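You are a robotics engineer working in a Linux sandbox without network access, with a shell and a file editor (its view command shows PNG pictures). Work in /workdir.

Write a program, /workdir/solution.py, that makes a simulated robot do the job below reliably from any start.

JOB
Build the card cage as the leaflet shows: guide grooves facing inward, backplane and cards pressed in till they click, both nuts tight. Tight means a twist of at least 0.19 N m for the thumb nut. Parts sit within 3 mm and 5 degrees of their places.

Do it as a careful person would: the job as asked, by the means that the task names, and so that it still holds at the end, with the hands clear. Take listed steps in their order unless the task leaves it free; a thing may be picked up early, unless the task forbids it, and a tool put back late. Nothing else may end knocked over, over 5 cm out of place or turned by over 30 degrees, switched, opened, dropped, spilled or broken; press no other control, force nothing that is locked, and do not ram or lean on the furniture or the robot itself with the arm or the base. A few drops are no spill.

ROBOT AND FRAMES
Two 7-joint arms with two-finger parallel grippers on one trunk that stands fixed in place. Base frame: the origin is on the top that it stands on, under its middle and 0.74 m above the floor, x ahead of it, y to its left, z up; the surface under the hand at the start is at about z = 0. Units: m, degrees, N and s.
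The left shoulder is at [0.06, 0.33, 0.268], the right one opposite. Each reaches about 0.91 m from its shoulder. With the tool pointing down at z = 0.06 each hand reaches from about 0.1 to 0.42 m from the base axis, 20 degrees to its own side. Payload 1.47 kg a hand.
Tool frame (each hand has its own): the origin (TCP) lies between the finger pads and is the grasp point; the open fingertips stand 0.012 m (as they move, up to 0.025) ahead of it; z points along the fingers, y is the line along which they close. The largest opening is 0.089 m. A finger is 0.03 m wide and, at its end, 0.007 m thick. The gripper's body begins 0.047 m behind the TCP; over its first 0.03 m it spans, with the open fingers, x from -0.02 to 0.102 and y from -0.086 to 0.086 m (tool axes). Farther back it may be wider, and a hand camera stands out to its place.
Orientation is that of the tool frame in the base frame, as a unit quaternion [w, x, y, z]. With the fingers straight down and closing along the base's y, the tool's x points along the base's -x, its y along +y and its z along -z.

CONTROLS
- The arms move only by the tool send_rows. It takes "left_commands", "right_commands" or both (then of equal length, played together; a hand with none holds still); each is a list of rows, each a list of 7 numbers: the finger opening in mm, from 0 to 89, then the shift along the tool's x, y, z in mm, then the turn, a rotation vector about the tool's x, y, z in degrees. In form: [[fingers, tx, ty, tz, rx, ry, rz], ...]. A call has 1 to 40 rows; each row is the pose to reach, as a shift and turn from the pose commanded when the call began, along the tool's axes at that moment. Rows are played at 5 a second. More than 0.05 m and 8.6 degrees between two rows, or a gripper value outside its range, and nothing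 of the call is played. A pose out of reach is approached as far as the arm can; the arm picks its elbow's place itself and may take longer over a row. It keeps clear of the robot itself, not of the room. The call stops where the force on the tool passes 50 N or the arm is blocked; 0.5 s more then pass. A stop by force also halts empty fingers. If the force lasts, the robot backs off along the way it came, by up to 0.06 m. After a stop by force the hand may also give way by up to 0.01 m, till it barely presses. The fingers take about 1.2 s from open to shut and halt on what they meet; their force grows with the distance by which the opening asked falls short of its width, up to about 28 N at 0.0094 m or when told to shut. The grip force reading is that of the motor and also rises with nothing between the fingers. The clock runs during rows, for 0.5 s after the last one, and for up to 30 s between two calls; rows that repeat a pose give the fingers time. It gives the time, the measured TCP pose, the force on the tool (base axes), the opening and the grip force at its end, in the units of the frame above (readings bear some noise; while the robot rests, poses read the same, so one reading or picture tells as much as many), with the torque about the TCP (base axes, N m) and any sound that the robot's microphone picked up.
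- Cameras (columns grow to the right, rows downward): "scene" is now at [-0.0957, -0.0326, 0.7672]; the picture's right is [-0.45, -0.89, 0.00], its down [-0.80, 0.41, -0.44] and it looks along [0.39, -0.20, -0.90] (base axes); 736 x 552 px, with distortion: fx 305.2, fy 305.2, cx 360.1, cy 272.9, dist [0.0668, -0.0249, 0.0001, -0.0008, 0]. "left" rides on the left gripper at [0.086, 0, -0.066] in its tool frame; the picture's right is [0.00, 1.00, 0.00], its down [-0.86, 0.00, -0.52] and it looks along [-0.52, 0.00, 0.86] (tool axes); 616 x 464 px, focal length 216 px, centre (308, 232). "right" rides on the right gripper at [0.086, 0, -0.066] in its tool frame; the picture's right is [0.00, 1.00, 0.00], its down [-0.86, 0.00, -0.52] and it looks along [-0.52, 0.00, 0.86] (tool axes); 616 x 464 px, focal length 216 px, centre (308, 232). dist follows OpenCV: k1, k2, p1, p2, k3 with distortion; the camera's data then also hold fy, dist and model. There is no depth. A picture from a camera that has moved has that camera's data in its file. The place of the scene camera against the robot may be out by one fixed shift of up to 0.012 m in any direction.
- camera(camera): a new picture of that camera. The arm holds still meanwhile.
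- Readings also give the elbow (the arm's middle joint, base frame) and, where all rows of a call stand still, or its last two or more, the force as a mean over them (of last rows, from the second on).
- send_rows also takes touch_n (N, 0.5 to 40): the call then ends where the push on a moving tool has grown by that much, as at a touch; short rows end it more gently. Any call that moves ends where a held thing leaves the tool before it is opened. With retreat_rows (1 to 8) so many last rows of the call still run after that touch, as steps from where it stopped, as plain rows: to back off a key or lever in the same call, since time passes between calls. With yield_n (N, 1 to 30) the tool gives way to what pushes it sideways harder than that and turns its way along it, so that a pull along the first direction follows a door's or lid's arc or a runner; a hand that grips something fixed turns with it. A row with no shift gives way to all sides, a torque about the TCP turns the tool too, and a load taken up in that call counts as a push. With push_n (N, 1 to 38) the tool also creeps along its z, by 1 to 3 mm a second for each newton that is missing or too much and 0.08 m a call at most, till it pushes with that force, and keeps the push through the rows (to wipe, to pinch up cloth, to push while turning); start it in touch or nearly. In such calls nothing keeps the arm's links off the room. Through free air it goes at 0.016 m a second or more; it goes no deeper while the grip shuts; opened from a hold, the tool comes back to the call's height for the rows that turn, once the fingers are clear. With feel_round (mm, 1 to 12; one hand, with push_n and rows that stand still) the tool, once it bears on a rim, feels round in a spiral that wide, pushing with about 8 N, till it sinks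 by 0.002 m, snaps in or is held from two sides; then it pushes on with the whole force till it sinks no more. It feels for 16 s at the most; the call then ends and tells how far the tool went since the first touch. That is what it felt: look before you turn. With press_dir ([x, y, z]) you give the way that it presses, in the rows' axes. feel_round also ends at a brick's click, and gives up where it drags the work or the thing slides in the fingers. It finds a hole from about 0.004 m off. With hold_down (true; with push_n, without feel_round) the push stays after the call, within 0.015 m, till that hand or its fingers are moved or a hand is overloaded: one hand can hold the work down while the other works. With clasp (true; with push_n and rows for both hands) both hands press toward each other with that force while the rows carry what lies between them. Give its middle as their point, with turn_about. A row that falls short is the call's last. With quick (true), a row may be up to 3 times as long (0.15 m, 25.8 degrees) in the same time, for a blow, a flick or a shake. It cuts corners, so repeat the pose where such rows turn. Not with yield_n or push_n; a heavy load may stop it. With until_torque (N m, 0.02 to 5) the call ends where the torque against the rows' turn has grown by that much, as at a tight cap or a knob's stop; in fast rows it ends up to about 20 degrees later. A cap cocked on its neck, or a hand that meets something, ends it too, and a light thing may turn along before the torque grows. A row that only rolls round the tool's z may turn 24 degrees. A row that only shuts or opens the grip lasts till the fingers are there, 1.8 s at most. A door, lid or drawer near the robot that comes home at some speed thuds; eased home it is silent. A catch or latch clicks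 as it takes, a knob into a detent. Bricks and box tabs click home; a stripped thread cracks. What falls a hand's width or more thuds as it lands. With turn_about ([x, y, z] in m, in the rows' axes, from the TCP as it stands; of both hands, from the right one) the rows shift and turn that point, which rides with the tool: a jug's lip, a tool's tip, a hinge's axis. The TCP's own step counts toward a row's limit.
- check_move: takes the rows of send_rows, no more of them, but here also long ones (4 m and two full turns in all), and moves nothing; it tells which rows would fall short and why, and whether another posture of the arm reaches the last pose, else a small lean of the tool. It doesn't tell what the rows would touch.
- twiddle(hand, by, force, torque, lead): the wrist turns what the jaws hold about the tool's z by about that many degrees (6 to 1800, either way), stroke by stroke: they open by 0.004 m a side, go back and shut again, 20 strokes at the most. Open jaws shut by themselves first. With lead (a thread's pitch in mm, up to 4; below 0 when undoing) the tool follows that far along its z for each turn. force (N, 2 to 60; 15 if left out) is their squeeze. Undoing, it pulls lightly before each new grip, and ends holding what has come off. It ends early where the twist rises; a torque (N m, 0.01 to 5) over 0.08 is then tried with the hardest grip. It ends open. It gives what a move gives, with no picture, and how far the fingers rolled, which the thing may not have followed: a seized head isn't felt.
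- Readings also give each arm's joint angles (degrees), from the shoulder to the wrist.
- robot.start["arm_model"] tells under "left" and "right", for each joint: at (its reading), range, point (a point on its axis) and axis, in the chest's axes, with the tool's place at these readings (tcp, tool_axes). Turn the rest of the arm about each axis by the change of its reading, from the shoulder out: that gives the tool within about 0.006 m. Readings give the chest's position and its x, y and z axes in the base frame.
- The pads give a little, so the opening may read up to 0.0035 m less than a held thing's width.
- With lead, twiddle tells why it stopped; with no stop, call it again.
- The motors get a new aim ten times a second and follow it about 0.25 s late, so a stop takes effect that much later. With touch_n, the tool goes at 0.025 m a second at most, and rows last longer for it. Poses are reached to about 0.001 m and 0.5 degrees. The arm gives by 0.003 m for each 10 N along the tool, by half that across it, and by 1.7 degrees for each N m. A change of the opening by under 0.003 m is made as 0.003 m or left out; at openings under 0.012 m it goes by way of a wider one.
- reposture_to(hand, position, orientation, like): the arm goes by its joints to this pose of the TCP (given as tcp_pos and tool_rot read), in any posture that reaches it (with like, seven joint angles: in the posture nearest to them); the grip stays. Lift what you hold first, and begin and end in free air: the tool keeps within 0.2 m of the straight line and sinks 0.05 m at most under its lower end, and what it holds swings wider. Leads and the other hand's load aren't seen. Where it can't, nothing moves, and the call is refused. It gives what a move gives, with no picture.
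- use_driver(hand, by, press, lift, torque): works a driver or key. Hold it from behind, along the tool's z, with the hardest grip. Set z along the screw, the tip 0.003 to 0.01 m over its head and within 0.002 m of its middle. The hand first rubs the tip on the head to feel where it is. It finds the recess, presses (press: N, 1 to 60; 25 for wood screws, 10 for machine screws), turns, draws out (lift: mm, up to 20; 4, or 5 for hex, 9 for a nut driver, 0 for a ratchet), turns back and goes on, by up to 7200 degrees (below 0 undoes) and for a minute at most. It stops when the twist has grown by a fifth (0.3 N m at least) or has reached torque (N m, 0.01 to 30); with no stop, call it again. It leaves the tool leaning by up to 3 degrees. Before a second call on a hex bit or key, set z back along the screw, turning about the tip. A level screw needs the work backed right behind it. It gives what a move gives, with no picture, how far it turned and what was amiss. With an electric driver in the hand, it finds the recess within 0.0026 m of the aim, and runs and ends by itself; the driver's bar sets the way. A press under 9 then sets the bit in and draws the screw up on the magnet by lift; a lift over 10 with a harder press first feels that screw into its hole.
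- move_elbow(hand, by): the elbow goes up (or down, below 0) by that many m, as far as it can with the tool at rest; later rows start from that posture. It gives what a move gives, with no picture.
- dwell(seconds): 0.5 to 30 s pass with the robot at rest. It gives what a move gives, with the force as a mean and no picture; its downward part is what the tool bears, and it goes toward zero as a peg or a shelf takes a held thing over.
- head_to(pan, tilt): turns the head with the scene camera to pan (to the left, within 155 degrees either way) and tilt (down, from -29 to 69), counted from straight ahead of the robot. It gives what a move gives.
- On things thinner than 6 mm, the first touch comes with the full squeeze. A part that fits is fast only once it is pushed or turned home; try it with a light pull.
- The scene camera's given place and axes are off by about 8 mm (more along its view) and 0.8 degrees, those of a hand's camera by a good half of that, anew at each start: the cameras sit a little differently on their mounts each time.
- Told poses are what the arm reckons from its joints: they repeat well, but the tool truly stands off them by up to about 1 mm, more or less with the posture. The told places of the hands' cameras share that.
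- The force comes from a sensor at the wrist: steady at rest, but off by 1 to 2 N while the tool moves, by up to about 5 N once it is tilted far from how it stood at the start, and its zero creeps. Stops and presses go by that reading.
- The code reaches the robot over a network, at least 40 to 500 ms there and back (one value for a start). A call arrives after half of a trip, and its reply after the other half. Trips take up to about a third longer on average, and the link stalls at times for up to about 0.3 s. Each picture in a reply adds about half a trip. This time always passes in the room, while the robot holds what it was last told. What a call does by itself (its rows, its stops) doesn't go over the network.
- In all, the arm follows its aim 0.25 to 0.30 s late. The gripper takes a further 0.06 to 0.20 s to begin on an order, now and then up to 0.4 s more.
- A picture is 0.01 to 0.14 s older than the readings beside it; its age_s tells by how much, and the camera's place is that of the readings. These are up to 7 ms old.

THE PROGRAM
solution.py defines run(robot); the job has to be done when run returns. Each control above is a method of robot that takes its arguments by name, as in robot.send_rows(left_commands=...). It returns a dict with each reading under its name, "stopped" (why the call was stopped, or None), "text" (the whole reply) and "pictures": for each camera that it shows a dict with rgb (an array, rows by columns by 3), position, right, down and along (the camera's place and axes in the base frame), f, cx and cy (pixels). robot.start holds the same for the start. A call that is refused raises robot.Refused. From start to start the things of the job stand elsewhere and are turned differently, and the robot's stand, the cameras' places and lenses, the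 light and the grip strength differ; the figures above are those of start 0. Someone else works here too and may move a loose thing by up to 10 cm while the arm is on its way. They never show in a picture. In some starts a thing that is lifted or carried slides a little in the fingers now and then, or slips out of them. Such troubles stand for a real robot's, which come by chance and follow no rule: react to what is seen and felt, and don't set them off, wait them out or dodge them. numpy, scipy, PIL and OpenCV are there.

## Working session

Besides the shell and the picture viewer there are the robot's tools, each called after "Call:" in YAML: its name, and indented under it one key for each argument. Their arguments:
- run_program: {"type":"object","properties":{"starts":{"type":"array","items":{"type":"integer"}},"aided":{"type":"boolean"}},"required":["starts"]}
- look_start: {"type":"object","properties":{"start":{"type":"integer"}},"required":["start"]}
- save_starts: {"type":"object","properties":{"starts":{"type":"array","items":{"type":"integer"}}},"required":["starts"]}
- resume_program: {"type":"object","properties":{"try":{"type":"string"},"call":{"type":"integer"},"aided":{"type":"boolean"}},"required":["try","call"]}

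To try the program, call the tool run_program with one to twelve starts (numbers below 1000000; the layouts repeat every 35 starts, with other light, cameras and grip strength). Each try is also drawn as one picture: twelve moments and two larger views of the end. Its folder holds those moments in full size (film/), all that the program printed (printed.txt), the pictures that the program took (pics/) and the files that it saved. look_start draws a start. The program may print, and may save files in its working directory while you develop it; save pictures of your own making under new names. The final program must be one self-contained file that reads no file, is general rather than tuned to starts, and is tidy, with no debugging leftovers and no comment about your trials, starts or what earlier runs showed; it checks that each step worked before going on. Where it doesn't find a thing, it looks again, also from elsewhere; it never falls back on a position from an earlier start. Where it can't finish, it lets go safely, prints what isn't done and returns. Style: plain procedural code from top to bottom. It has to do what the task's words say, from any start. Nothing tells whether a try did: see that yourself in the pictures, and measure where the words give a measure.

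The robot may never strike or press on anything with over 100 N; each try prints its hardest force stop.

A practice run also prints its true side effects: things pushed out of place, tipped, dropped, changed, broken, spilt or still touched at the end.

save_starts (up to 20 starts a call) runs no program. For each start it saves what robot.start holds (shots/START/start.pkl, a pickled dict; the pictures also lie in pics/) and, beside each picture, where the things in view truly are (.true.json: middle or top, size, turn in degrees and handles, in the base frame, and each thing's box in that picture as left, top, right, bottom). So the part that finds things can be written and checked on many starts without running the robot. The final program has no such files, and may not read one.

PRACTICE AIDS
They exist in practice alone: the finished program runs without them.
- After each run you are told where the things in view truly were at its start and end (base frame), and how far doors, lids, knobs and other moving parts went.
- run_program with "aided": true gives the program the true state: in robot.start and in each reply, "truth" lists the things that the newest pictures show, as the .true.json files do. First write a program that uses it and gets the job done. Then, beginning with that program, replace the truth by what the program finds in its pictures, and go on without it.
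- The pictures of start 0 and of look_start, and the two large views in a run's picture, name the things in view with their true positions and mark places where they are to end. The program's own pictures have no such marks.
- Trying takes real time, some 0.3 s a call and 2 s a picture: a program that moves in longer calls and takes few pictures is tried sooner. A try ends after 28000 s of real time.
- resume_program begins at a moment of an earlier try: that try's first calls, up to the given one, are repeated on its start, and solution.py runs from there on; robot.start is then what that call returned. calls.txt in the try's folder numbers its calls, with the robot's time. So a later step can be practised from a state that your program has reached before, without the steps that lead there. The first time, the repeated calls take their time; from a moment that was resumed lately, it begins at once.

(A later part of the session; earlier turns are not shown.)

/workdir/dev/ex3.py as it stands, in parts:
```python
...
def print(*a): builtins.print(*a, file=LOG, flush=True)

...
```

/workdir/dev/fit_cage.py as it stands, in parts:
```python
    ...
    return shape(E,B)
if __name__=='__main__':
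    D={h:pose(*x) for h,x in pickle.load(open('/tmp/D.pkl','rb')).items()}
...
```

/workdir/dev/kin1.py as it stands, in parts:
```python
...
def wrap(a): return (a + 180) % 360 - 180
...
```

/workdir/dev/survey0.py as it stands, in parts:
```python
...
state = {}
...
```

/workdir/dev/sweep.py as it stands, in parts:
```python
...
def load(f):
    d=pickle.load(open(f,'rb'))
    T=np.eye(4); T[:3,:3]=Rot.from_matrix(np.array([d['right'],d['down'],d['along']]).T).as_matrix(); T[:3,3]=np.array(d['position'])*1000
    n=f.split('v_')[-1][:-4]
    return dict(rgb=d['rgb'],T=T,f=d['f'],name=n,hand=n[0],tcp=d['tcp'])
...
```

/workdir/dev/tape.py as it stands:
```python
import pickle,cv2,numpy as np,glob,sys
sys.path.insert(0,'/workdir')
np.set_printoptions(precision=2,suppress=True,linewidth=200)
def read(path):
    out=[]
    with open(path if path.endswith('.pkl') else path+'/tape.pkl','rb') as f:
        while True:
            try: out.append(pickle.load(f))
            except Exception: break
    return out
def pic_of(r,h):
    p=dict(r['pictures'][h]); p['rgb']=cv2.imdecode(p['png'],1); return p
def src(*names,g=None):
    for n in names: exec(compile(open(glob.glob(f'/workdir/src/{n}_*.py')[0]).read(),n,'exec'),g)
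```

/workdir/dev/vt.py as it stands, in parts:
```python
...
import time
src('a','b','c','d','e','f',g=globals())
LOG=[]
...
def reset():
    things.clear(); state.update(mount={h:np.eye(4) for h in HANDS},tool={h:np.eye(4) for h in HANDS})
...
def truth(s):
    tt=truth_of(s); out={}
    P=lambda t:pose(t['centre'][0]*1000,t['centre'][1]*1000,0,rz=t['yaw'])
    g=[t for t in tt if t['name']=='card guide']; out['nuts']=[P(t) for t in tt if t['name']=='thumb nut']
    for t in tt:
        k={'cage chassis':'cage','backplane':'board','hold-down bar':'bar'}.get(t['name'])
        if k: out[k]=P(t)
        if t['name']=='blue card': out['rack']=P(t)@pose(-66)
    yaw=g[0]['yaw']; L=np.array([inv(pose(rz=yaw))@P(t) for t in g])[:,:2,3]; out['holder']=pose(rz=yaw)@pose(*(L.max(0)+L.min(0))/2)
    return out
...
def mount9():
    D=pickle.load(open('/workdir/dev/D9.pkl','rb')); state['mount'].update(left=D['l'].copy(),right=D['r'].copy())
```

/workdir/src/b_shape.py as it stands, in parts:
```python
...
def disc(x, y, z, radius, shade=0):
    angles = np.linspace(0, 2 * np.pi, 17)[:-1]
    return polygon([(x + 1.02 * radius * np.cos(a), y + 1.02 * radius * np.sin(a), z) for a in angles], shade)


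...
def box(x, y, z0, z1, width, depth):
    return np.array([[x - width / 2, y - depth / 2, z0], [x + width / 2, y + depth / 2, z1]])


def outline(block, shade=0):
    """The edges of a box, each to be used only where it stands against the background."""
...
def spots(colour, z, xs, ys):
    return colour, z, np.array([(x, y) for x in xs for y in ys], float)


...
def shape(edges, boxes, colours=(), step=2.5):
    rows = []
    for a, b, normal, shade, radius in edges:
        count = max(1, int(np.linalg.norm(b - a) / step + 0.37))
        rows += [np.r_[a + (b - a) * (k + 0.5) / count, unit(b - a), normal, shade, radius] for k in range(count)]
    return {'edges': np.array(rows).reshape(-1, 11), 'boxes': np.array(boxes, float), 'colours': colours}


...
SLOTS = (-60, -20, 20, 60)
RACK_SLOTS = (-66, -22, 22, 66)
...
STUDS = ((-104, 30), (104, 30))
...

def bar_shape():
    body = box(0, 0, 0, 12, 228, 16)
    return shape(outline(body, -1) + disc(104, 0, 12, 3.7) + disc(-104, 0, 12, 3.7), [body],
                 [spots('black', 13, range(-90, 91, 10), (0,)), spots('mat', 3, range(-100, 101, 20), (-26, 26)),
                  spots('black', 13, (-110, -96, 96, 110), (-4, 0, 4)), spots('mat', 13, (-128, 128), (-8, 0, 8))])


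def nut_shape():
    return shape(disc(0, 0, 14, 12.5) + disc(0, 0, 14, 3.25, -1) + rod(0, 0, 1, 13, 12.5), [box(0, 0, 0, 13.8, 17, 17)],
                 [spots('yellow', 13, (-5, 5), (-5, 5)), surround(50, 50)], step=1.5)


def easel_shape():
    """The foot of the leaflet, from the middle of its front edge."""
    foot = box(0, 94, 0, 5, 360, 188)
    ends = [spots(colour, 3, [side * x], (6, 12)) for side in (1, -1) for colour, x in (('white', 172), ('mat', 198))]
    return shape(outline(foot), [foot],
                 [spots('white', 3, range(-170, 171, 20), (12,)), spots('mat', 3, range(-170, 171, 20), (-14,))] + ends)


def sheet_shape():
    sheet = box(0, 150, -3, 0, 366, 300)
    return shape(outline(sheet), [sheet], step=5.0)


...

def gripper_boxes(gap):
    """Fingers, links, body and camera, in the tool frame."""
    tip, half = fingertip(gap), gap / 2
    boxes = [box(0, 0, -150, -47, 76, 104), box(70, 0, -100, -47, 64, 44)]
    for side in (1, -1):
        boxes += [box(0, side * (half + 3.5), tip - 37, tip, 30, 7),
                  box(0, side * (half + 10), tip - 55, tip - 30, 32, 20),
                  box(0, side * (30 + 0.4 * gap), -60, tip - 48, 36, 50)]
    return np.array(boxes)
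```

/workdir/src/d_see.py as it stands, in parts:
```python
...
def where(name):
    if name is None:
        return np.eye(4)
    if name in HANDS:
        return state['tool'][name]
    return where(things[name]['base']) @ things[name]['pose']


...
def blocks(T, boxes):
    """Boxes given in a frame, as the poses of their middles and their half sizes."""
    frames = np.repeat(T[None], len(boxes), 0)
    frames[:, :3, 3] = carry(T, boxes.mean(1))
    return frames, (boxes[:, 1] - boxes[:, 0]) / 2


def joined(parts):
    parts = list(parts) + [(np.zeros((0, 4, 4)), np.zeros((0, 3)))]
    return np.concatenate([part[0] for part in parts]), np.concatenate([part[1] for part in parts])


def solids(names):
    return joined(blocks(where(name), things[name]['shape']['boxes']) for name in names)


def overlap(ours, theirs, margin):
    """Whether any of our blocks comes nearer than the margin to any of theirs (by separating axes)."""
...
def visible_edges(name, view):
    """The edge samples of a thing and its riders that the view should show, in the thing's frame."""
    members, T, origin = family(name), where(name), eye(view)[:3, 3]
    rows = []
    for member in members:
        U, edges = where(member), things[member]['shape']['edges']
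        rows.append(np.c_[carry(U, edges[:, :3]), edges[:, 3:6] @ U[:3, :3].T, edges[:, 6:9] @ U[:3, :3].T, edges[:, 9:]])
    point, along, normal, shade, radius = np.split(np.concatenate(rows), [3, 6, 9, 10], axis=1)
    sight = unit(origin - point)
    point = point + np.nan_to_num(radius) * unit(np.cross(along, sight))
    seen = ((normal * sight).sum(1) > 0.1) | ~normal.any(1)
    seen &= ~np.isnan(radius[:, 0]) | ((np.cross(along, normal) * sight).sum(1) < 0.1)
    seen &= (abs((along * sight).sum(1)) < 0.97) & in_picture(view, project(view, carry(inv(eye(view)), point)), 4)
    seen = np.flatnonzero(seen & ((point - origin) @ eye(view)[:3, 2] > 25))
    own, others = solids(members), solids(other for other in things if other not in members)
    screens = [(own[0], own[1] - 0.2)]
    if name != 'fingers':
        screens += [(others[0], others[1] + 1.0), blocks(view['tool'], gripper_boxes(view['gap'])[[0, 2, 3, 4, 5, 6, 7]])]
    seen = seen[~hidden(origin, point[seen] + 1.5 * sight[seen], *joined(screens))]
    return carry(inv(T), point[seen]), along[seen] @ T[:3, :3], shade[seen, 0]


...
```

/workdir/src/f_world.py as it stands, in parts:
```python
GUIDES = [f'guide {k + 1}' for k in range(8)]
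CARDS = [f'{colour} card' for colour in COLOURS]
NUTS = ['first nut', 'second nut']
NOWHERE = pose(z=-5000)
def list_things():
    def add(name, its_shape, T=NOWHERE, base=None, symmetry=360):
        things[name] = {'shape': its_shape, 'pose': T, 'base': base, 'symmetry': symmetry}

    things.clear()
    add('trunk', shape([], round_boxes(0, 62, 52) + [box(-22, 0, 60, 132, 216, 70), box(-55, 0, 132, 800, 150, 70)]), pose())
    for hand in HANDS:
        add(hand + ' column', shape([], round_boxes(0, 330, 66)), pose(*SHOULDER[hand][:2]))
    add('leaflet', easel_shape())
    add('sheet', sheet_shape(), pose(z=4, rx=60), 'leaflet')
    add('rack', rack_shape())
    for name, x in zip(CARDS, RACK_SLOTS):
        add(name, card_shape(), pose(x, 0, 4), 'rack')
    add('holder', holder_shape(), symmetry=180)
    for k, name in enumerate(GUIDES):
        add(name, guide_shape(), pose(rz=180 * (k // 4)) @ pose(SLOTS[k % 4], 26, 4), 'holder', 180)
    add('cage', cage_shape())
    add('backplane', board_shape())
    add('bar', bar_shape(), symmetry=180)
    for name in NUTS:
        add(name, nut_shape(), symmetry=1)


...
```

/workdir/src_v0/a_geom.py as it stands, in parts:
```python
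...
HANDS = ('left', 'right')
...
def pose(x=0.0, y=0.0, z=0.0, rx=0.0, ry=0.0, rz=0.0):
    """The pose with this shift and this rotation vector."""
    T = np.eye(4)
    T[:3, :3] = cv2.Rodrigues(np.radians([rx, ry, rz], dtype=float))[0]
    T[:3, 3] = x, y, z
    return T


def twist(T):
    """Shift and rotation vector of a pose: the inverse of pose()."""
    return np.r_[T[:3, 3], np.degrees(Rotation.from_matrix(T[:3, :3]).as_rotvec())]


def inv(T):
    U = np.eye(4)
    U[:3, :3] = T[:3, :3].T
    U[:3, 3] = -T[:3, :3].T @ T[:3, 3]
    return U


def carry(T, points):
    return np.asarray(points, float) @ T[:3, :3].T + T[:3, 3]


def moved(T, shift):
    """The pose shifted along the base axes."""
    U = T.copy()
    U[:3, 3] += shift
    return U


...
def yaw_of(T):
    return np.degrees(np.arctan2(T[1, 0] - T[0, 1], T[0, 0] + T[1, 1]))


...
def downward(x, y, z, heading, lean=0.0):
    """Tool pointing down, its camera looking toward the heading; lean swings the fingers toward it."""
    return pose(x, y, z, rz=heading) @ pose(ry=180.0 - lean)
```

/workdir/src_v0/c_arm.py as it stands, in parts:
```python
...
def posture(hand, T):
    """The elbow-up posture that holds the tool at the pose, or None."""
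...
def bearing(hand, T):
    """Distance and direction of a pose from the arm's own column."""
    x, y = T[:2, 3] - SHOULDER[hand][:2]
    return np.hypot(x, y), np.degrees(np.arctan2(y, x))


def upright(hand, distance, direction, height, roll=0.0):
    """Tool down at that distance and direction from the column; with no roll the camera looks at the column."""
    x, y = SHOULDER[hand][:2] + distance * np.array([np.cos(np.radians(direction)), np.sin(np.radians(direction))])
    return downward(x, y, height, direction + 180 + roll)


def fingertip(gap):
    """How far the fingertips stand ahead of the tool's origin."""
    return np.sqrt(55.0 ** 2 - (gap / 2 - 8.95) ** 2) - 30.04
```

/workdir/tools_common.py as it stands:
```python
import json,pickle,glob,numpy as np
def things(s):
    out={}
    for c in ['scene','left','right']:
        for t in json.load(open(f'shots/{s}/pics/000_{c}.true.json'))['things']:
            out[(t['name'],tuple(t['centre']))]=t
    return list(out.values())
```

View /tmp/m.png

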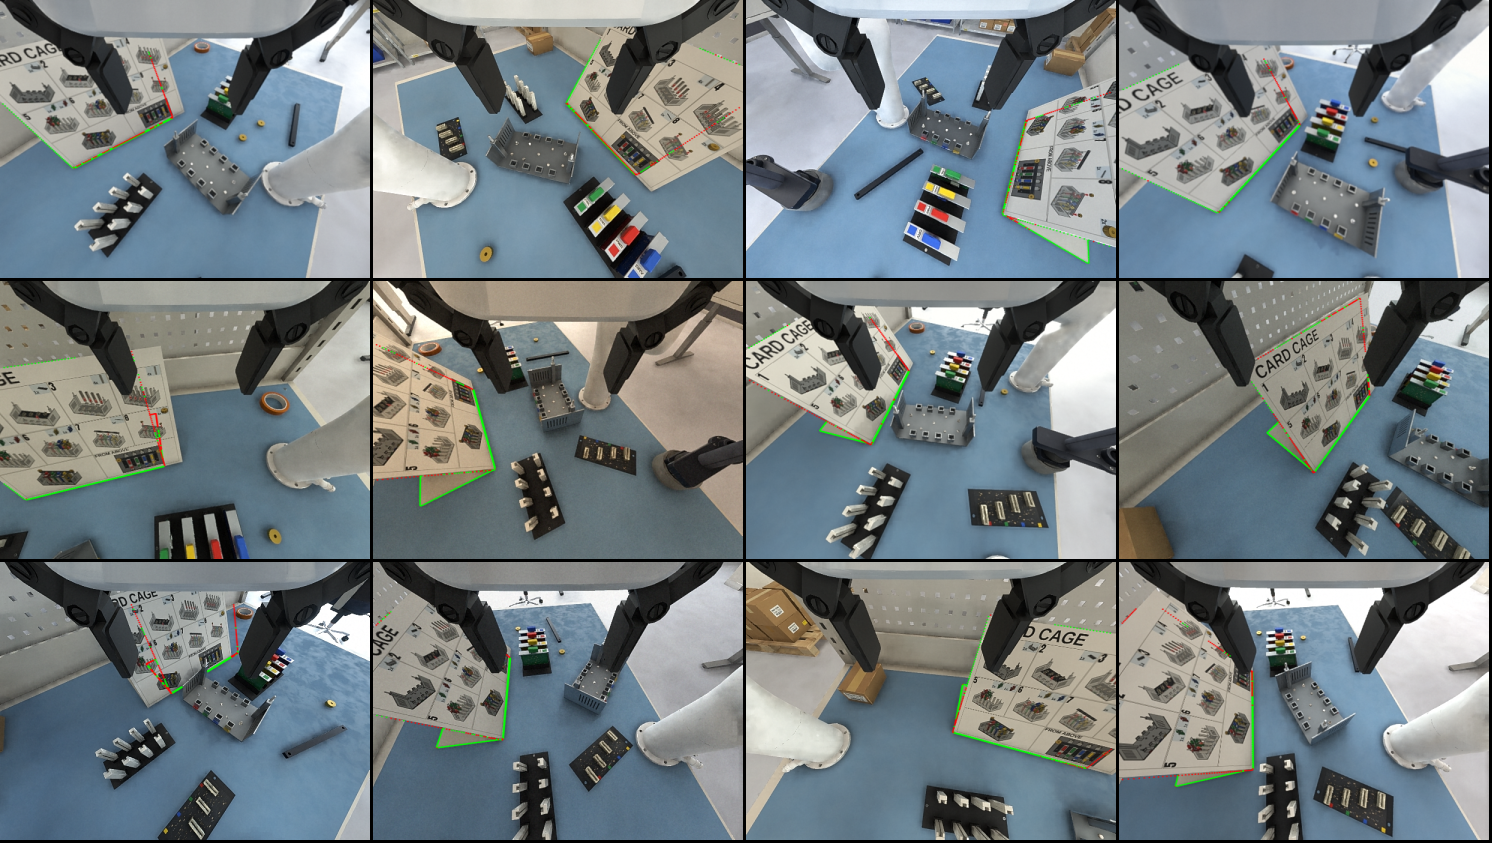

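```bash
cd /workdir && sed -i "s/foot = box(0, 94, 0, 5, 360, 188)/foot = box(0, 94, 0, 5, 420, 188)/; s/sheet = box(0, 150, -3, 0, 366, 300)/sheet = box(0, 150, -3, 0, 420, 300)/; s/(('white', 172), ('mat', 198))/(('white', 200), ('mat', 226))/; s/range(-170, 171, 20)/range(-190, 191, 20)/g" src/b_shape.py; python3 /tmp/t3.py | sed 's/.*leaf/leaf/' | cut -c1-70
cp /tmp/t3.py dev/t_find.py; cp /tmp/W.pkl dev/W010.pkl
```

```text
leaf[531, -177, -109] .94,.75|bar .77,.9|firs[222, -400, 0] .98,.92/.9
leaf[516, 182, -93] .9,.75|bar .96,.96|firs[314, -205, 0] .99,.94/.98,
leaf[527, 354, -97] .89,.9|bar .93,.95|firs[274, -91, 0] .98,.98/.98,.
leaf[433, 103, -103] .9,.97|bar[7, 1, 0] .9,.79|firs[136, -178, 0] .97
leaf[444, 15, -130] .9,.95|bar .82,.94/.71,.57|firs[44, -142, 0] .98,.
leaf[493, -413, -84] .91,.94|bar .69,.9|firs[465, -667, 0] .66,.77/.65
leaf[526, -36, -81] .97,.96|bar .93,.93|firs[135, -224, 0] .96,.98/.88
leaf[425, -24, -46] .9,.91|bar .93,.85|firs[695, -196, 0] .94,.78|seco
leaf[557, -153, -45] .84,.8|bar NO |firs[741, -404, 0] .7,.9/.69,.93|s
leaf[584, -213, -46] .84,.95|bar NO |firs[522, -484, 0] .78,.92/.69,.8
leaf[502, -35, -53] .87,.94|bar .58,.88/.56,.16|firs[622, -647, 0] .63
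leaf[529, -156, -41] .83,.96|bar[5, 0, 1] .72,.82|firs[612, -559, 0] .
```

```bash
cd /workdir && grep -n -i -E "twiddle|n0|n1" runs/009_start9/log.txt | cut -c1-330 | head -50; grep -n -A22 "nut" dev/ex6.py | head -50
```

```text
4:  sync n0_hover [-0.76 -0.93 -0.82  0.11 -0.15 -0.1 ] off [-0.43  0.46  1.22]
9:  sync n0_held [ 0.32  0.58 -0.26  0.11 -0.1  -0.08] off [-0.39  0.39  1.46]
13:  sync n0_low [-0.16 -0.02  0.52  0.03 -0.05 -0.02] off [-0.6   0.28  0.58]
30:twiddle {'by': 360, 'lead': 1.0}: t=544.5 p=[384.4   36.78 146.08] d=[-0.55 -0.61 -0.08 -0.3   0.11 -0.08] F=[0.3, 0.3, -0.1] M=[-0.05, 0.05, 0.01] gap=37.2 gf=0.1 stop=None :: stops so far: 1 | fingers rolled: 360.0 | strokes: 4
32:twiddle {'by': 1440, 'lead': 1.0, 'torque': 0.25}: t=609.6 p=[384.8   36.18 143.18] d=[ -0.19   0.68   2.9   -1.31  -0.67 150.69] F=[0.1, 0.8, 0.0] M=[-0.12, 0.04, 0.01] gap=37.2 gf=0.1 stop=None :: stops so far: 1 | fingers rolled: 1050.0 | strokes: 7
34:twiddle {'by': 1440, 'lead': 1.0, 'torque': 0.25}: t=678.6 p=[384.4   36.68 141.18] d=[ -0.43   0.48   2.     0.4   -0.26 171.31] F=[0.2, 0.7, -0.3] M=[-0.1, 0.04, 0.0] gap=37.2 gf=0.0 stop=the twist at the wrist rose to the torque asked for :: stops so far: 1 | fingers rolled: 746.0 | strokes: 7 | stopped: the twist at the w
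38:  sync n0_done [-0.02  0.3  -0.84  0.08  0.12 -0.02] off [-0.5   0.56  1.54]
42:  sync n1_hover [  1.1    0.02 -16.69   0.12  -0.32  -0.28] off [-0.24  0.29  0.99]
47:  sync n1_held [  4.52   0.33 -30.97   0.04  -0.84  -0.21] off [-0.1   0.12  1.17]
51:  sync n1_low [ 0.26  0.07  0.27  0.12 -0.02 -0.16] off [-0.39  0.39  0.93]
63:twiddle {'by': 360, 'lead': 1.0}: t=719.9 p=[421.31 241.19 153.73] d=[-0.64 -0.42 -2.73 -0.    0.   -0.09] F=[0.3, 0.9, 0.4] M=[-0.1, 0.07, 0.0] gap=0.0 gf=22.4 stop=the jaws are shut, and hold nothing :: stops so far: 1 | fingers rolled: 0.0 | strokes: 0 | stopped: the jaws are shut, and hold nothing
65:twiddle {'by': 1800, 'lead': 1.0, 'torque': 0.35}: t=722.8 p=[421.31 241.19 153.73] d=[0. 0. 0. 0. 0. 0.] F=[0.3, 0.6, 0.0] M=[-0.1, 0.06, 0.0] gap=0.0 gf=22.8 stop=the jaws are shut, and hold nothing :: stops so far: 1 | fingers rolled: 0.0 | strokes: 0 | stopped: the jaws are shut, and hold nothing
67:twiddle {'by': 1800, 'lead': 1.0, 'torque': 0.35}: t=725.5 p=[421.31 241.29 153.73] d=[ 0.08 -0.05  0.    0.    0.    0.  ] F=[0.3, 0.6, 0.0] M=[-0.11, 0.06, 0.0] gap=0.0 gf=23.0 stop=the jaws are shut, and hold nothing :: stops so far: 1 | fingers rolled: 0.0 | strokes: 0 | stopped: the jaws are shut, and hold nothing
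69:twiddle {'by': 1800, 'lead': 1.0, 'torque': 0.35}: t=728.4 p=[421.31 241.29 153.73] d=[0. 0. 0. 0. 0. 0.] F=[0.3, 0.6, 0.1] M=[-0.1, 0.07, 0.0] gap=0.0 gf=22.7 stop=the jaws are shut, and hold nothing :: stops so far: 1 | fingers rolled: 0.0 | strokes: 0 | stopped: the jaws are shut, and hold nothing
71:twiddle {'by': 1800, 'lead': 1.0, 'torque': 0.35}: t=731.2 p=[421.31 241.29 153.73] d=[0. 0. 0. 0. 0. 0.] F=[0.2, 0.8, 0.0] M=[-0.12, 0.05, 0.0] gap=0.0 gf=22.7 stop=the jaws are shut, and hold nothing :: stops so far: 1 | fingers rolled: 0.0 | strokes: 0 | stopped: the jaws are shut, and hold nothing
73:twiddle {'by': 1800, 'lead': 1.0, 'torque': 0.35}: t=734.0 p=[421.31 241.29 153.73] d=[0. 0. 0. 0. 0. 0.] F=[0.4, 0.8, -0.1] M=[-0.12, 0.07, 0.01] gap=0.0 gf=22.4 stop=the jaws are shut, and hold nothing :: stops so far: 1 | fingers rolled: 0.0 | strokes: 0 | stopped: the jaws are shut, and hold nothing
77:  sync n1_done [-0.47  0.03  0.43  0.19  0.02  0.31] off [-0.41  0.28  1.17]
22:        feel(h, T, T[2, 3] + 4, T[2, 3] - 10, 1, 5, 'nut'); look(h, f'n{k}_on', False)
23-        tw(h, by=360, lead=1.0); look(h, f'n{k}_t0', False)
24-        for j in range(5):
25-            r = tw(h, by=1440 if k == 0 else 1800, lead=1.0, torque=0.25 if k == 0 else 0.35); look(h, f'n{k}_t{j + 1}', False)
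26-            if 'twist' in r['text'] or 'tight' in r['text']: break
27-        move(h, gap=45); move(h, up(W['aim'][h], 190)); look(h, f'n{k}_done')
```

```bash
cd /workdir && python3 - <<'E'
s=open('src/b_shape.py').read()
a=s.index("def bar_shape"); b=s.index("def nut_shape")
s=s[:a]+'''def bar_shape():
    body = box(0, 0, 0, 12, 16, 228)
    return shape(outline(body, -1) + disc(0, 104, 12, 3.7) + disc(0, -104, 12, 3.7), [body],
                 [spots('black', 13, (0,), range(-90, 91, 10)), spots('mat', 3, (-26, 26), range(-100, 101, 20)),
                  spots('black', 13, (-4, 0, 4), (-110, -96, 96, 110)), spots('mat', 13, (-8, 0, 8), (-128, 128))])


'''+s[b:]
open('src/b_shape.py','w').write(s)
s=open('dev/vt.py').read()
s=s.replace("        if k: out[k]=P(t)\n","        if k: out[k]=P(t)@pose(rz=90*(k=='bar'))\n").replace("'e','f',g","'e','f','g',g")
open('dev/vt.py','w').write(s)
E
cat > src/g_plan.py <<'E'


# ---------------------------------------------------------------- choosing grips and ways
# Every part is gripped along its own x. For each kind: its width, the opening to come with, and the places
# for the fingertips (x, y, z) with what speaks against each.

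GRIPS = {'backplane': (12.2, 28, [(-20, -6, 3.6, 0), (20, 9, 3.6, 2), (-60, -16, 3.6, 45), (60, 19, 3.6, 45)]),
         'guide': (14, 28, [(0, 0, 67, 0)]),
         'card': (12.6, 26, [(0, 0, 83.6, 0)]),
         'bar': (16, 32, [(0, 0, 3.5, 0)] + [(0, y, 3.5, abs(y)) for y in (-30, 30, -60, 60)]),
         'nut': (24.8, 42, [(0, 0, 3, 0)])}
LEANS = (0, -10, 10, -20, 20, -30, 30, -45, -55)
CRUISE = 150.0
BERTH = {'left column': 22, 'right column': 22, 'trunk': 4, 'leaflet': 10, 'sheet': 10}


def kind(name):
    return next(word for word in name.split() if word in GRIPS)


def load_of(hand):
    return next((name for name in things if things[name]['base'] == hand), None)


def obstacles(*ignored):
    """All that a hand must keep clear of."""
    parts = [blocks(pose(), box(0, 0, -50, 0, 4000, 4000)[None])]
    for name in things:
        if name not in ignored:
            frames, halves = solids([name])
            parts.append((frames, halves + BERTH.get(name, 0)))
    return joined(parts)


def hand_blocks(gap, name=None, grip=None):
    """The gripper, with some room round all but its pads, and the part in that grip, in the tool frame."""
    frames, halves = blocks(pose(), gripper_boxes(gap))
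    parts = [(frames, halves + np.array([5, 5, 0, 2, 3, 0, 2, 3])[:, None])]
    return joined(parts + ([blocks(inv(grip), things[name]['shape']['boxes'])] if name else []))


def raised(T, hand_parts, floor=CRUISE):
    """The pose lifted till all of the hand and its load is above the floor."""
    frames = T @ hand_parts[0]
    lowest = (frames[:, 2, 3] - (abs(frames[:, 2, :3]) * hand_parts[1]).sum(1)).min()
    return moved(T, (0, 0, max(floor - lowest, 0)))


def strain(hand, T, gap, room, name=None, grip=None):
    """How hard it is for the arm to come straight down to the pose; infinite where it can't."""
    gripper, loaded = hand_blocks(gap), hand_blocks(gap, name, grip)
    top, worst = raised(T, loaded), 0.0
    for share in (0, 1, 0.25, 0.5, 0.75):
        U = moved(T, share * (top[:3, 3] - T[:3, 3]))
        joints = posture(hand, U)
        if joints is None or overlap((U @ gripper[0], gripper[1]), room, 0.8 + 6 * (share == 1)):
            return np.inf
        distance = bearing(hand, U)[0]
        worst = max(worst, abs(joints[2]) / 3 + abs(joints[6]) / 30 + max(270 - distance, distance - 560, 0) / 10)
    return worst


def grips_of(name):
    """The tool poses in the part's frame by which it can be held, with what speaks against each."""
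    width, _, places = GRIPS[kind(name)]
    for x, y, z, cost in places:
        for lean in LEANS:
            for heading in (90, -90):
                G = downward(x, y, 0, heading, lean) @ pose(np.clip(-0.3 * lean, -9, 9), 0, -fingertip(width))
                corners = carry(G, [(side * 15, 0, fingertip(width)) for side in (1, -1)])
                yield cost + abs(lean), moved(G, (0, 0, z - corners[:, 2].min()))


def alike(name, T):
    """The poses in which the part lies just as at T."""
    return [T @ pose(rz=turn) for turn in range(0, 360, max(things[name]['symmetry'], 30))]


def plan(name, goals, lift=0.0):
    """The easiest way to bring the part to one of the goals: (cost, hand, part's pose, grip, goal), or None.

    lift is how far above the goal the hand lets go.
    """
    opening, room, best = GRIPS[kind(name)][1], obstacles(name), None
    for cost, grip in sorted(grips_of(name), key=lambda choice: choice[0]):
        if best and cost > best[0]:
            break
        for hand in HANDS:
            take, T = min(((strain(hand, T @ grip, opening, room, name, grip), T) for T in alike(name, where(name))),
                          key=lambda choice: choice[0])
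            for goal in goals if take < np.inf else []:
                give = strain(hand, moved(goal @ grip, (0, 0, lift)), opening, room, name, grip)
                total = cost + take + give + 6 * (hand != state['working'])
                if total < (best[0] if best else np.inf):
                    best = total, hand, T, grip, goal
    return best


def plan_relay(name, goals, lift, is_bare):
    """A way to lay the part down on a bare spot of the mat from which it can go on to the goals, or None."""
    before, room, boxes = dict(things[name]), obstacles(name), things[name]['shape']['boxes']
    room = room[0][1:], room[1][1:]
    stops = [pose(x, y, 0, rz=turn) for x in range(130, 471, 40) for y in range(-280, 281, 40)
             for turn in range(0, min(things[name]['symmetry'], 180), 45)]
    stops = [T for T in stops if not overlap(blocks(T, boxes), room, 30) and is_bare(T)]
    stops.sort(key=lambda T: max(bearing(hand, T)[0] for hand in HANDS) + np.linalg.norm(T[:2, 3] - (330, 0)))
    choices = []
    for T in stops[:24]:
        first = plan(name, alike(name, T) + [T @ pose(rz=180)])
        if first:
            put(name, first[4])
            second = plan(name, goals, lift)
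            things[name].update(before)
            choices += [(first[0] + second[0], *first[1:])] if second else []
        if len(choices) == 3:
            break
    return min(choices, key=lambda choice: choice[0], default=None)


def seats(name):
    """The poses in the cage's frame at which a part may end."""
    if name == 'backplane':
        return [pose(z=14)]
    if name == 'bar':
        return [pose(0, 30, 103, rz=turn) for turn in (90, -90)]
    if name in CARDS:
        return [pose(SLOTS[CARDS.index(name)], 0, 21)]
    if name in NUTS:
        return alike(name, pose(*STUDS[NUTS.index(name)], 115))
    count = sum(things[guide]['base'] == 'cage' for guide in GUIDES if guide != name)
    return [pose(rz=180 * (count // 4)) @ pose(SLOTS[count % 4], 52, 9)]
E
sed -i "s/add(name, guide_shape(), pose(rz=180 \* (k \/\/ 4)) @ pose(SLOTS\[k % 4\], 26, 4), 'holder', 180)/add(name, guide_shape(), pose(rz=180 * (k \/\/ 4)) @ pose(SLOTS[k % 4], 26, 4), 'holder')/" src/f_world.py
cat > dev/t_plan.py <<'E'
import sys; sys.path.insert(0,'/workdir/dev')
from vt import *
W=pickle.load(open('dev/W010.pkl','rb'))
def setup(s):
    reset(); list_things(); tr=truth(s); state['working']='left'
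    for n in ('cage','holder','rack','bar'): put(n,tr[n])
    put('backplane',tr['board'])
    for n,x in zip(('green','yellow','red','blue'),RACK_SLOTS): things[n+' card']['pose']=pose(x,0,4)
    if s in W: put('leaflet',W[s]['leaflet'])
    N=tr['nuts']+[W[s][n] for n in NUTS if s in W and W[s][n][2,3]>-100 and all(np.linalg.norm(W[s][n][:2,3]-T[:2,3])>20 for T in tr['nuts'])]
    for n,T in zip(NUTS,N): put(n,pose(*T[:2,3]))
    return len(N)
def lean_of(G): return int(round(np.degrees(np.arcsin(-G[2,0]))))
if __name__=='__main__':
  for s in [int(a) for a in sys.argv[1:]] or range(35):
    nn=setup(s); out=[]; t0=time.time()
    for n in ['backplane']+GUIDES+CARDS+['bar']+NUTS[:nn]:
        lift={'bar':12,'nut':6}.get(kind(n),0); goals=[where('cage')@T for T in seats(n)]; p=plan(n,goals,lift); tag=''
        if (p is None or p[0]>60) and kind(n) in('backplane','bar','nut'):
            r=plan_relay(n,goals,lift,lambda T:True)
            if r and (p is None or r[0]<p[0]):
                tag=f'R({r[1][0]}{lean_of(r[3])},{r[3][0,3]:.0f},{r[3][1,3]:.0f}>{r[4][0,3]:.0f},{r[4][1,3]:.0f})'; put(n,r[4]); state['working']=r[1]; p=plan(n,goals,lift)
        if p is None: out.append(f'{kind(n)[:2]}:FAIL'); put(n,goals[0],'cage'); continue
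        state['working']=p[1]; put(n,p[4],'cage'); l=lean_of(p[3])
        out.append((kind(n)[:2]+':' if n in('backplane','guide 1','red card','bar','first nut') else '')+tag+p[1][0]+(f'{l:+d}' if l else '')+(f'[{p[0]:.0f}]' if p[0]>25 else ''))
    print(s,' '.join(out),f'{time.time()-t0:.0f}s',flush=True)
E
python3 dev/t_plan.py
```

```text
0 ba:l gu:l-10 l l l-10 r r l gu:FAIL ca:r r r r ba:r nu:r+10[28] r+10 1s
1 ba:l gu:l-10 l l l-10 l l l l ca:l l l l ba:l nu:l+30[43] 1s
2 ba:l gu:FAIL gu:FAIL gu:FAIL gu:FAIL r r r r ca:r r r r ba:r-45[127] nu:r r 6s
3 ba:l gu:l+10 l l l-10 l l l l ca:r r r r ba:r+10 nu:r 1s
4 ba:r gu:FAIL l l l+10 l l l l ca:l l l l ba:l nu:l 0s
5 ba:l gu:FAIL l+10 l+10 gu:FAIL l l l l ca:l l l l ba:l[45] nu:l 1s
6 ba:l-10[27] gu:r-10 r r r-10 r r r r ca:r r r r ba:r nu:r 1s
7 ba:l gu:l-10 l l l-10 l l l l ca:l l l l ba:r nu:r 1s
8 ba:l gu:l-10 r r r+20[26] r r r r ca:r r r r ba:r nu:r-20[45] r 1s
9 ba:l gu:l+10[25] l l l+10 l l l l ca:l l l l ba:l+20[53] nu:l 1s
10 ba:R(l20,60,16>210,-80)l gu:l-10 l l l-10 l l l l ca:r r r r ba:r+20[92] nu:l 2s
11 ba:r gu:r-10 r r l+10 gu:FAIL l+10 l l ca:r r r r ba:l[83] nu:r 2s
12 ba:l gu:l-10 l l l-10 l l l l ca:r r r r ba:r nu:l 1s
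13 ba:l+20[36] gu:l-10 l l gu:FAIL l l l l ca:l l l l ba:l nu:l r 1s
14 ba:l+10 gu:l+20[35] l l l-10 l l l l-55[92] ca:FAIL l l l ba:l nu:l+30[44] l 2s
15 ba:l+20[40] gu:l-10[26] l l l+10 l+20[37] l l l ca:l l l l ba:l-45[120] nu:l+20 l 3s
16 ba:l gu:l+10 l l gu:FAIL l l l r ca:r r r r ba:r nu:r 1s
17 ba:l gu:FAIL l l l-10 l l l l ca:r r r r ba:r+10 nu:r+20[35] l 1s
18 ba:l-10 gu:l-10 l l l-10 l l l l ca:l l l l ba:r+20[27] nu:r 1s
19 ba:r gu:FAIL l l l-10 r r r r+10 ca:r-45[73] r r r ba:r nu:R(r10,-0,-1>250,0)l-55[76] 7s
20 ba:l gu:l-10 l l l-10 l l l l ca:l l r r ba:r nu:l 1s
21 ba:l+10[25] gu:l-10[31] l l l-10 l l l l ca:l l l l ba:l nu:l 0s
22 ba:R(r10,20,10>130,40)l gu:l-10 l l l-10 l l l l ca:l l l l ba:l nu:l 1s
23 ba:r gu:l-10 l l l-10 l l l l ca:r r r r ba:l nu:r l+30[40] 1s
24 ba:l gu:l-10[34] l l l-10 l l l l ca:l l l l ba:l nu:l+10 1s
25 ba:r[26] gu:l-10 l l l-10 l l l l ca:r r r r ba:r+10 nu:r 1s
26 ba:l gu:FAIL l l l-10 r r r r ca:r r r r ba:r nu:r+20[44] 1s
27 ba:l+10 gu:l+10 l l l+10 l l l l ca:l l l l ba:r-10[55] nu:l 1s
28 ba:l+20[35] gu:l-10 l l l+10 l+10[25] l l l ca:l l l l ba:l nu:l 1s
29 ba:l+10[29] gu:l-10 l l l-10 l l l l ca:l l l l ba:l+10[71] nu:l 1s
30 ba:l gu:r-10 r r r+10 r r r r ca:r r r r ba:r nu:r r 1s
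31 ba:r+20[37] gu:r+10[27] r r r+10 r r r r-10[28] ca:r r r r ba:r nu:r r-20[42] 1s
32 ba:l gu:l-10 l l l-10 l l l l ca:l l l l ba:l nu:l 1s
33 ba:l gu:l-10 l l l-10 l l l l ca:l l l l ba:l+20 nu:r 0s
34 ba:l gu:l-10 l l l-10 l l l l ca:r r r r ba:r nu:r 1s
```

```bash
cd /workdir && python3 - <<'E'
s=open('src/b_shape.py').read()
a=s.index("def gripper_boxes")
s=s[:a]+'''def gripper_boxes(gap):
    """Camera, body, upper links, and for each finger its pad, knuckle and lower link, in the tool frame."""
    tip, half = fingertip(gap), gap / 2
    boxes = [box(70, 0, -100, -47, 64, 44), box(0, 0, -150, -47, 76, 104), box(0, 0, -77, -40, 36, 104 + 0.76 * gap)]
    for side in (1, -1):
        boxes += [box(0, side * (half + 3.5), tip - 37, tip, 30, 7), box(0, side * (half + 10), tip - 55, tip - 30, 32, 20),
                  box(0, side * (half + 19), tip - 72, tip - 50, 32, 30)]
    return np.array(boxes)
'''
open('src/b_shape.py','w').write(s)
for f in ('d_see','e_find'):
    s=open(f'src/{f}.py').read().replace("[[0, 2, 3, 4, 5, 6, 7]]","[1:]"); open(f'src/{f}.py','w').write(s)
s=open('src/g_plan.py').read().replace("np.array([5, 5, 0, 2, 3, 0, 2, 3])","np.array([5, 5, 3, 0, 2, 2, 0, 2, 2])"); open('src/g_plan.py','w').write(s)
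E
python3 dev/t_plan.py | grep -E "FAIL|R\(|\[[4-9][0-9]\]|\[1[0-9][0-9]\]"; sed -n 1,200p dev/kin1.py | grep -n -i -E "lim|range" | head; python3 -c "
import pickle;d=pickle.load(open('shots/0/start.pkl','rb'));print([j['range'] for j in d['arm_model']['right']['joints']] if 'joints' in d['arm_model']['right'] else d['arm_model']['right'].keys())"
```

```text
0 ba:l gu:l l l l r r l gu:FAIL ca:r r r r ba:r nu:r+10[28] r+10 1s
1 ba:l gu:l l l l l l l l ca:l l l l ba:l nu:l+30[43] 1s
2 ba:l gu:FAIL gu:FAIL gu:FAIL gu:FAIL r r r r ca:r r r r ba:r-55[114] nu:r r 6s
5 ba:l gu:FAIL l+10 l+10 l l l l l ca:l l l l ba:l nu:l 1s
8 ba:l gu:l r r r r r r r ca:r r r r ba:r nu:r-20[45] r 1s
9 ba:l gu:l l l l l l l l ca:l l l l ba:l+20[53] nu:l 1s
10 ba:R(l20,60,16>210,-80)l gu:l l l l l l l l ca:r r r r ba:r+20[69] nu:l 2s
11 ba:r gu:r r r r gu:FAIL r r r ca:r r r r ba:l[83] nu:r 2s
14 ba:l+10 gu:l-10[25] l l l l l l l-45[70] ca:l+20[34] l l l ba:l nu:l+30[44] l 2s
15 ba:l+20[40] gu:l l l l l+20[37] l l l ca:l l l l ba:l-55[99] nu:l+20 l 3s
16 ba:l gu:l l l l-55[68] l l l r ca:r r r r ba:r nu:r 1s
17 ba:l gu:l+30[54] l l l l l l l ca:r r r r ba:r+10 nu:r+20[35] l 1s
19 ba:r gu:FAIL l l l r r r r+10 ca:r+20[37] r r r ba:r nu:R(r10,-0,-1>250,0)l-55[76] 8s
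22 ba:R(r10,20,10>130,40)l gu:l l l l l l l l ca:l l l l ba:l nu:l 1s
23 ba:r gu:l l l l l l l l ca:r r r r ba:l nu:r l+30[40] 1s
26 ba:l gu:r-55[107] r r r r r r r ca:r r r r ba:r nu:r+20[44] 1s
27 ba:l+10 gu:l l l l l l l l ca:l l l l ba:r-10[55] nu:l 1s
29 ba:l+10[29] gu:l l l l l l l l ca:l l l l ba:l+10[71] nu:l 2s
31 ba:r+20[37] gu:r r r r r r r r-10[28] ca:r r r r ba:r nu:r r-20[42] 1s
4:LIM = np.array([[-175, 175], [-116, 118], [-175, 175], [-3, 181], [-175, 175], [-95, 178], [-175, 175.]])
dict_keys(['at', 'range', 'point', 'axis', 'slides', 'tcp', 'tool_axes'])
```

```bash
cd /workdir && python3 - <<'E'
import sys; sys.path.insert(0,'/workdir/dev')
from t_plan import *
def why(hand,T,gap,room,name,grip):
    g=hand_blocks(gap); top=raised(T,hand_blocks(gap,name,grip)); o=''
    for sh in (0,1):
        U=moved(T,sh*(top[:3,3]-T[:3,3])); q=posture(hand,U)
        hit=[n[:6] for n in things if n!=name and overlap((U@g[0],g[1]),(solids([n])[0],solids([n])[1]+BERTH.get(n,0)),0.8+6*sh)]
        o+=('K' if q is None else '.')+('C' if hit else '.')
    return o
for s,k in [(0,7),(2,0),(2,3),(5,0),(11,4),(14,7),(16,4),(19,0),(26,0)]:
    setup(s); n=GUIDES[k]; goal=where('cage')@pose(rz=180*(k//4))@pose(SLOTS[k%4],52,9)
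    print(s,k,'socket r',[round(bearing(h,goal)[0]) for h in HANDS],'holder r',[round(bearing(h,where(n))[0]) for h in HANDS], 'cage y dir vs radial',[round(wrap(yaw_of(goal)+90-bearing(h,goal)[1])) for h in HANDS])
    for h in HANDS: print('   ',h,' '.join(f"{lean_of(G)}:{why(h,goal@G,28,None,n,G)}" for c,G in grips_of(n) if c in(0,20,30,45)))
E
cat dev/kin1.py | sed -n '1,200p' | grep -n -i -E "margin|capsule|self" | head
```

```text
0 7 socket r [619, 150] holder r [522, 432] cage y dir vs radial [-22, -121]
    left 0:.C.C 0:.C.C -20:.CKC -20:.C.C 20:.C.C 20:.CKC -30:KCKC -30:...C 30:...C 30:KCKC -45:KCKC -45:.C..
    right 0:KC.C 0:KC.C -20:KC.C -20:.C.C 20:.C.C 20:KC.C -30:KC.C -30:...C 30:...C 30:KC.C -45:KC.C -45:.C..
2 0 socket r [759, 139] holder r [573, 333] cage y dir vs radial [-104, -145]
    left 0:KCKC 0:KCKC -20:KCKC -20:KCKC 20:KCKC 20:KCKC -30:KCKC -30:KCKC 30:KCK. 30:KCKC -45:KCKC -45:KCKC
    right 0:KC.C 0:KC.C -20:KC.C -20:.C.C 20:.C.C 20:KC.C -30:KC.C -30:.C.C 30:.C.. 30:KC.C -45:KC.C -45:.C.C
2 3 socket r [643, 121] holder r [473, 406] cage y dir vs radial [-107, 161]
    left 0:.C.C 0:.C.C -20:.C.C -20:.C.C 20:.C.C 20:.C.C -30:.C.C -30:.CKC 30:.CKC 30:.C.C -45:.C.C -45:KCKC
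    right 0:KC.C 0:KC.C -20:KCKC -20:.C.C 20:.C.C 20:KCKC -30:KCKC -30:.C.C 30:.C.C 30:KCKC -45:KC.C -45:.C.C
5 0 socket r [161, 628] holder r [354, 912] cage y dir vs radial [-176, 90]
    left 0:K... 0:KC.C -20:KC.C -20:.C.C 20:.C.. 20:KCKC -30:KCKC -30:.C.C 30:.C.. 30:KCKC -45:KCKC -45:KC..
    right 0:.... 0:.C.C -20:.C.C -20:.C.C 20:.C.. 20:.C.C -30:.C.C -30:.C.C 30:.C.. 30:.C.C -45:.C.C -45:.C..
11 4 socket r [340, 332] holder r [349, 677] cage y dir vs radial [-176, 26]
    left 0:.C.. 0:.C.. -20:.C.. -20:KCK. 20:.C.. 20:.C.. -30:.C.. -30:KCK. 30:.C.. 30:.C.. -45:KC.. -45:.C..
    right 0:.C.. 0:.C.. -20:KC.. -20:.C.. 20:.C.. 20:.C.. -30:.C.. -30:.C.. 30:.C.. 30:.C.. -45:.C.. -45:.C..
14 7 socket r [163, 638] holder r [398, 930] cage y dir vs radial [-78, -169]
    left 0:K..C 0:K..C -20:...C -20:K..C 20:K..C 20:...C -30:...C -30:...C 30:...C 30:...C -45:.... -45:.C.C
    right 0:...C 0:...C -20:...C -20:K.KC 20:K.KC 20:...C -30:...C -30:K.KC 30:K.KC 30:...C -45:.... -45:KCKC
16 4 socket r [476, 216] holder r [383, 593] cage y dir vs radial [-166, 51]
    left 0:.... 0:..K. -20:.... -20:.... 20:.... 20:.C.. -30:.... -30:.... 30:.... 30:.C.. -45:.... -45:.C..
    right 0:.... 0:.... -20:.... -20:K... 20:K... 20:.C.. -30:.... -30:K... 30:K... 30:.C.. -45:K... -45:KC..
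19 0 socket r [589, 165] holder r [489, 392] cage y dir vs radial [-172, 80]
    left 0:.C.C 0:.C.C -20:...C -20:.CKC 20:.CKC 20:...C -30:...C -30:KCKC 30:KCKC 30:...C -45:.... -45:KCKC
    right 0:KC.C 0:KC.C -20:...C -20:.C.C 20:.C.C 20:...C -30:...C -30:.C.C 30:.C.C 30:...C -45:.... -45:.C.C
26 0 socket r [583, 165] holder r [377, 358] cage y dir vs radial [-143, 105]
    left 0:.C.C 0:.C.C -20:.C.C -20:.C.C 20:.C.C 20:.C.C -30:.C.C -30:.CK. 30:.CK. 30:.C.C -45:.C.C -45:KCK.
    right 0:KC.C 0:KC.C -20:KC.C -20:.C.C 20:.C.C 20:KC.C -30:.C.C -30:.C.. 30:.C.. 30:.C.C -45:.C.C -45:.C..
```

```bash
cd /workdir && grep -h -i -E "fall short|falls short|would" runs/00[345]*/*.txt | cut -c1-420 | sort | uniq | awk 'NR%12==1' | head -12; sed -n 1,40p dev/ex2.py | cut -c1-200
```

```text
far z 0.025 right hand would fall short: row 14, 15, 16 (row 14: the arm is stretched; short by 0.005 m and 0.0 degrees; no clear posture reaches the last pose from here; it does with the tool turned by [21.0, -21.0, 0.0] degrees about the base axes)
yaw 15 z 0.025 right hand would fall short: row 11, 12, 13, 14, 15, 16, 17, 18, 19, 20, 21, 22, 23, 24, 25 (row 11: joint 4 at its end (1 is at the shoulder); short by 0.008 m and 0.0 degrees; no clear posture reaches the last pose from here)
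yaw 90 z 0.025 right hand would fall short: row 14, 15, 16, 17, 18, 19, 20, 21, 22, 23, 24, 25 (row 14: joint 4 at its end (1 is at the shoulder); short by 0.01 m and 0.0 degrees; no clear posture reaches the last pose from here)

def chk(h, poses, gap=89):
    r = S['robot'].check_move(**{h + '_commands': [[float(x) for x in row] for row in rows_for(h, poses, gap)]})
    return r

def run(robot):
    init(robot)
    h = 'right'
    r = repost(h, [0.36, -0.33, 0.25], down(180)); print(r['text'])
    r = chk(h, [(np.array([0.36, -0.33, 0.2]), down(180))]); print(r)
    for yaw in (180, 135, 90, 45, 15, -90):
        repost(h, [0.36, -0.33, 0.27], down(yaw))
        for z in (0.025, 0.1, 0.2, 0.3):
            poses = [(np.array([0.36 - 0.01 * k, -0.33, z]), down(yaw)) for k in range(0, 25)]
            r = chk(h, poses); print('yaw', yaw, 'z', z, r['text'])
    repost(h, [0.36, -0.33, 0.27], down(180))
    for z in (0.025, 0.1, 0.2, 0.3):
        poses = [(np.array([0.66 + 0.01 * k, -0.33, z]), down(180)) for k in range(0, 16)]
        r = chk(h, poses); print('far z', z, r['text'])
    for rr in (0.24, 0.20, 0.17, 0.14, 0.12):
        repost(h, [0.06 + rr, -0.33, 0.25], down(180))
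    repost(h, [0.36, -0.53, 0.25], down(90))
    repost(h, [0.36, -0.13, 0.25], down(-90))
    repost(h, [0.36, -0.33, 0.25], down(10))
    repost(h, [0.36, -0.33, 0.25], down(-10))
    repost('left', [0.36, 0.33, 0.25], down(180))
    repost('left', [0.15, 0.05, 0.2], down(180))
    repost('left', [0.1, 0.0, 0.2], down(180))
```

```bash
cd /workdir && cat > dev/probe.py <<'E'
MOUNT = pose(86.45, 0, -66.1, ry=-31.147) @ pose(rz=90)
state = {}
def call(name, **a):
    r = getattr(state['robot'], name)(**a)
    if name not in ('camera','check_move'): state['reply'] = r
    return r
def tool(hand):
    r = state['reply']; T = np.eye(4)
    T[:3, :3] = Rotation.from_quat(np.roll(r[hand + '_tool_rot'], -1)).as_matrix(); T[:3, 3] = np.array(r[hand + '_tcp_pos']) * 1000
    return T
def fly(hand, T):
    q = posture(hand, T)
    if q is None: return False
    try:
        call('reposture_to', hand=hand, position=(T[:3, 3] / 1000).tolist(), orientation=np.roll(Rotation.from_matrix(T[:3, :3]).as_quat(), 1).tolist(), like=q.tolist())
    except state['robot'].Refused as e:
        return False
    return True
def run(robot):
    import pickle
    state.update(robot=robot, reply=robot.start); out=[]
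    side = {'left': 1, 'right': -1}
    for hand in HANDS:
        T = tool(hand)
        if T[2, 3] < 320:
            n = int(np.ceil((330 - T[2, 3]) / 45))
            call('send_rows', **{hand + '_commands': [[28, 0, 0, (T[2, 3] - 330) * (k + 1) / n, 0, 0, 0] for k in range(n)]})
    hand='left'
    fly(hand, upright(hand, 210, bearing(hand, tool(hand))[1], 330)); fly(hand, upright(hand, 210, 105 * side[hand], 330)); fly(hand, upright(hand, 380, 105 * side[hand], 300))
    h='right'
    def chk(tag, P):
        A = tool(h)
        try: r = call('check_move', right_commands=[[28.0, *map(float, twist(inv(A) @ T))] for T in P])['text']
        except state['robot'].Refused as e: r = str(e)
        out.append((tag, P, r)); pickle.dump(out, open('probe.pkl', 'wb'))
    for roll in (0, 45, 90, 135, 158):
        for lean in (0, -20, 20, -40):
            U = lambda r, z, d=10: upright(h, r, d, z, roll) @ pose(ry=-lean)
            if not fly(h, U(300, 330)): out.append((('nofly', roll, lean), None, '')); continue
            for z in (28, 102, 230): chk(('own', roll, lean, z), [U(330 - 6.5 * k, z) for k in range(39)])
            chk(('far', roll, lean, 28), [U(500, 200)] + [U(640 + 6 * k, 28) for k in range(38)])
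            chk(('far', roll, lean, 230), [U(500, 230)] + [U(640 + 6 * k, 230) for k in range(38)])
    for roll in (0, 45, 90, 135):
        fly(h, upright(h, 330, 50, 330, roll)); R = upright(h, 0, 75, 0, roll)
        for z in (28, 102, 230):
            chk(('other', roll, 0, z), [moved(R, (np.array([60 + (280 - 5.5 * k) * .7, 330 - (280 - 5.5 * k) * .714, z]) - R[:3, 3])) for k in range(39)])
            chk(('trunk', roll, 0, z), [moved(R, (np.array([250 - 6.5 * k, -20, z]) - R[:3, 3])) for k in range(39)])
E
cat src/a_geom.py src/c_arm.py dev/probe.py dev/tap.py > solution.py
```

```text
(no output)
```

Call:
run_program:
  starts: [9]
  aided: true

```text
start 9: the program ran to its end; ended at 97 s after 153 calls; force stops 0; side effects: none; picture: runs/011_start9/film.png
truly, at the start (base frame, m): cage chassis middle [0.374, 0.145, 0.064], turned -101.0 degrees; card guide middle [0.349, 0.455, 0.048], turned 90.0 degrees; card guide middle [0.349, 0.415, 0.048], turned 90.0 degrees; card guide middle [0.349, 0.375, 0.048], turned 90.0 degrees; card guide middle [0.349, 0.335, 0.048], turned 90.0 degrees; card guide middle [0.401, 0.455, 0.048], turned -90.0 degrees; card guide middle [0.401, 0.415, 0.048], turned -90.0 degrees; card guide middle [0.401, 0.375, 0.048], turned -90.0 degrees; card guide middle [0.401, 0.335, 0.048], turned -90.0 degrees; hold-down bar middle [0.111, -0.035, 0.006], turned -88.0 degrees; backplane middle [0.279, 0.57, 0.008], turned -154.0 degrees; red card middle [0.345, -0.122, 0.053], turned -90.0 degrees; green card middle [0.345, -0.034, 0.053], turned -90.0 degrees; blue card middle [0.345, -0.166, 0.053], turned -90.0 degrees; yellow card middle [0.345, -0.078, 0.053], turned -90.0 degrees; thumb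 nut middle [0.307, -0.319, 0.007], turned 68.0 degrees
truly, at the end (base frame, m): cage chassis middle [0.374, 0.145, 0.064], turned -101.0 degrees; card guide middle [0.349, 0.455, 0.048], turned 90.0 degrees; card guide middle [0.349, 0.415, 0.048], turned 90.0 degrees; card guide middle [0.349, 0.375, 0.048], turned 90.0 degrees; card guide middle [0.349, 0.335, 0.048], turned 90.0 degrees; card guide middle [0.401, 0.455, 0.048], turned -90.0 degrees; card guide middle [0.401, 0.415, 0.048], turned -90.0 degrees; card guide middle [0.401, 0.375, 0.048], turned -90.0 degrees; card guide middle [0.401, 0.335, 0.048], turned -90.0 degrees; hold-down bar middle [0.111, -0.035, 0.006], turned -88.0 degrees; backplane middle [0.279, 0.57, 0.008], turned -154.0 degrees; red card middle [0.345, -0.122, 0.053], turned -90.0 degrees; green card middle [0.345, -0.034, 0.053], turned -90.0 degrees; blue card middle [0.345, -0.166, 0.053], turned -90.0 degrees; yellow card middle [0.345, -0.078, 0.053], turned -90.0 degrees; thumb nut middle [0.307, -0.319, 0.007], turned 68.0 degrees
```

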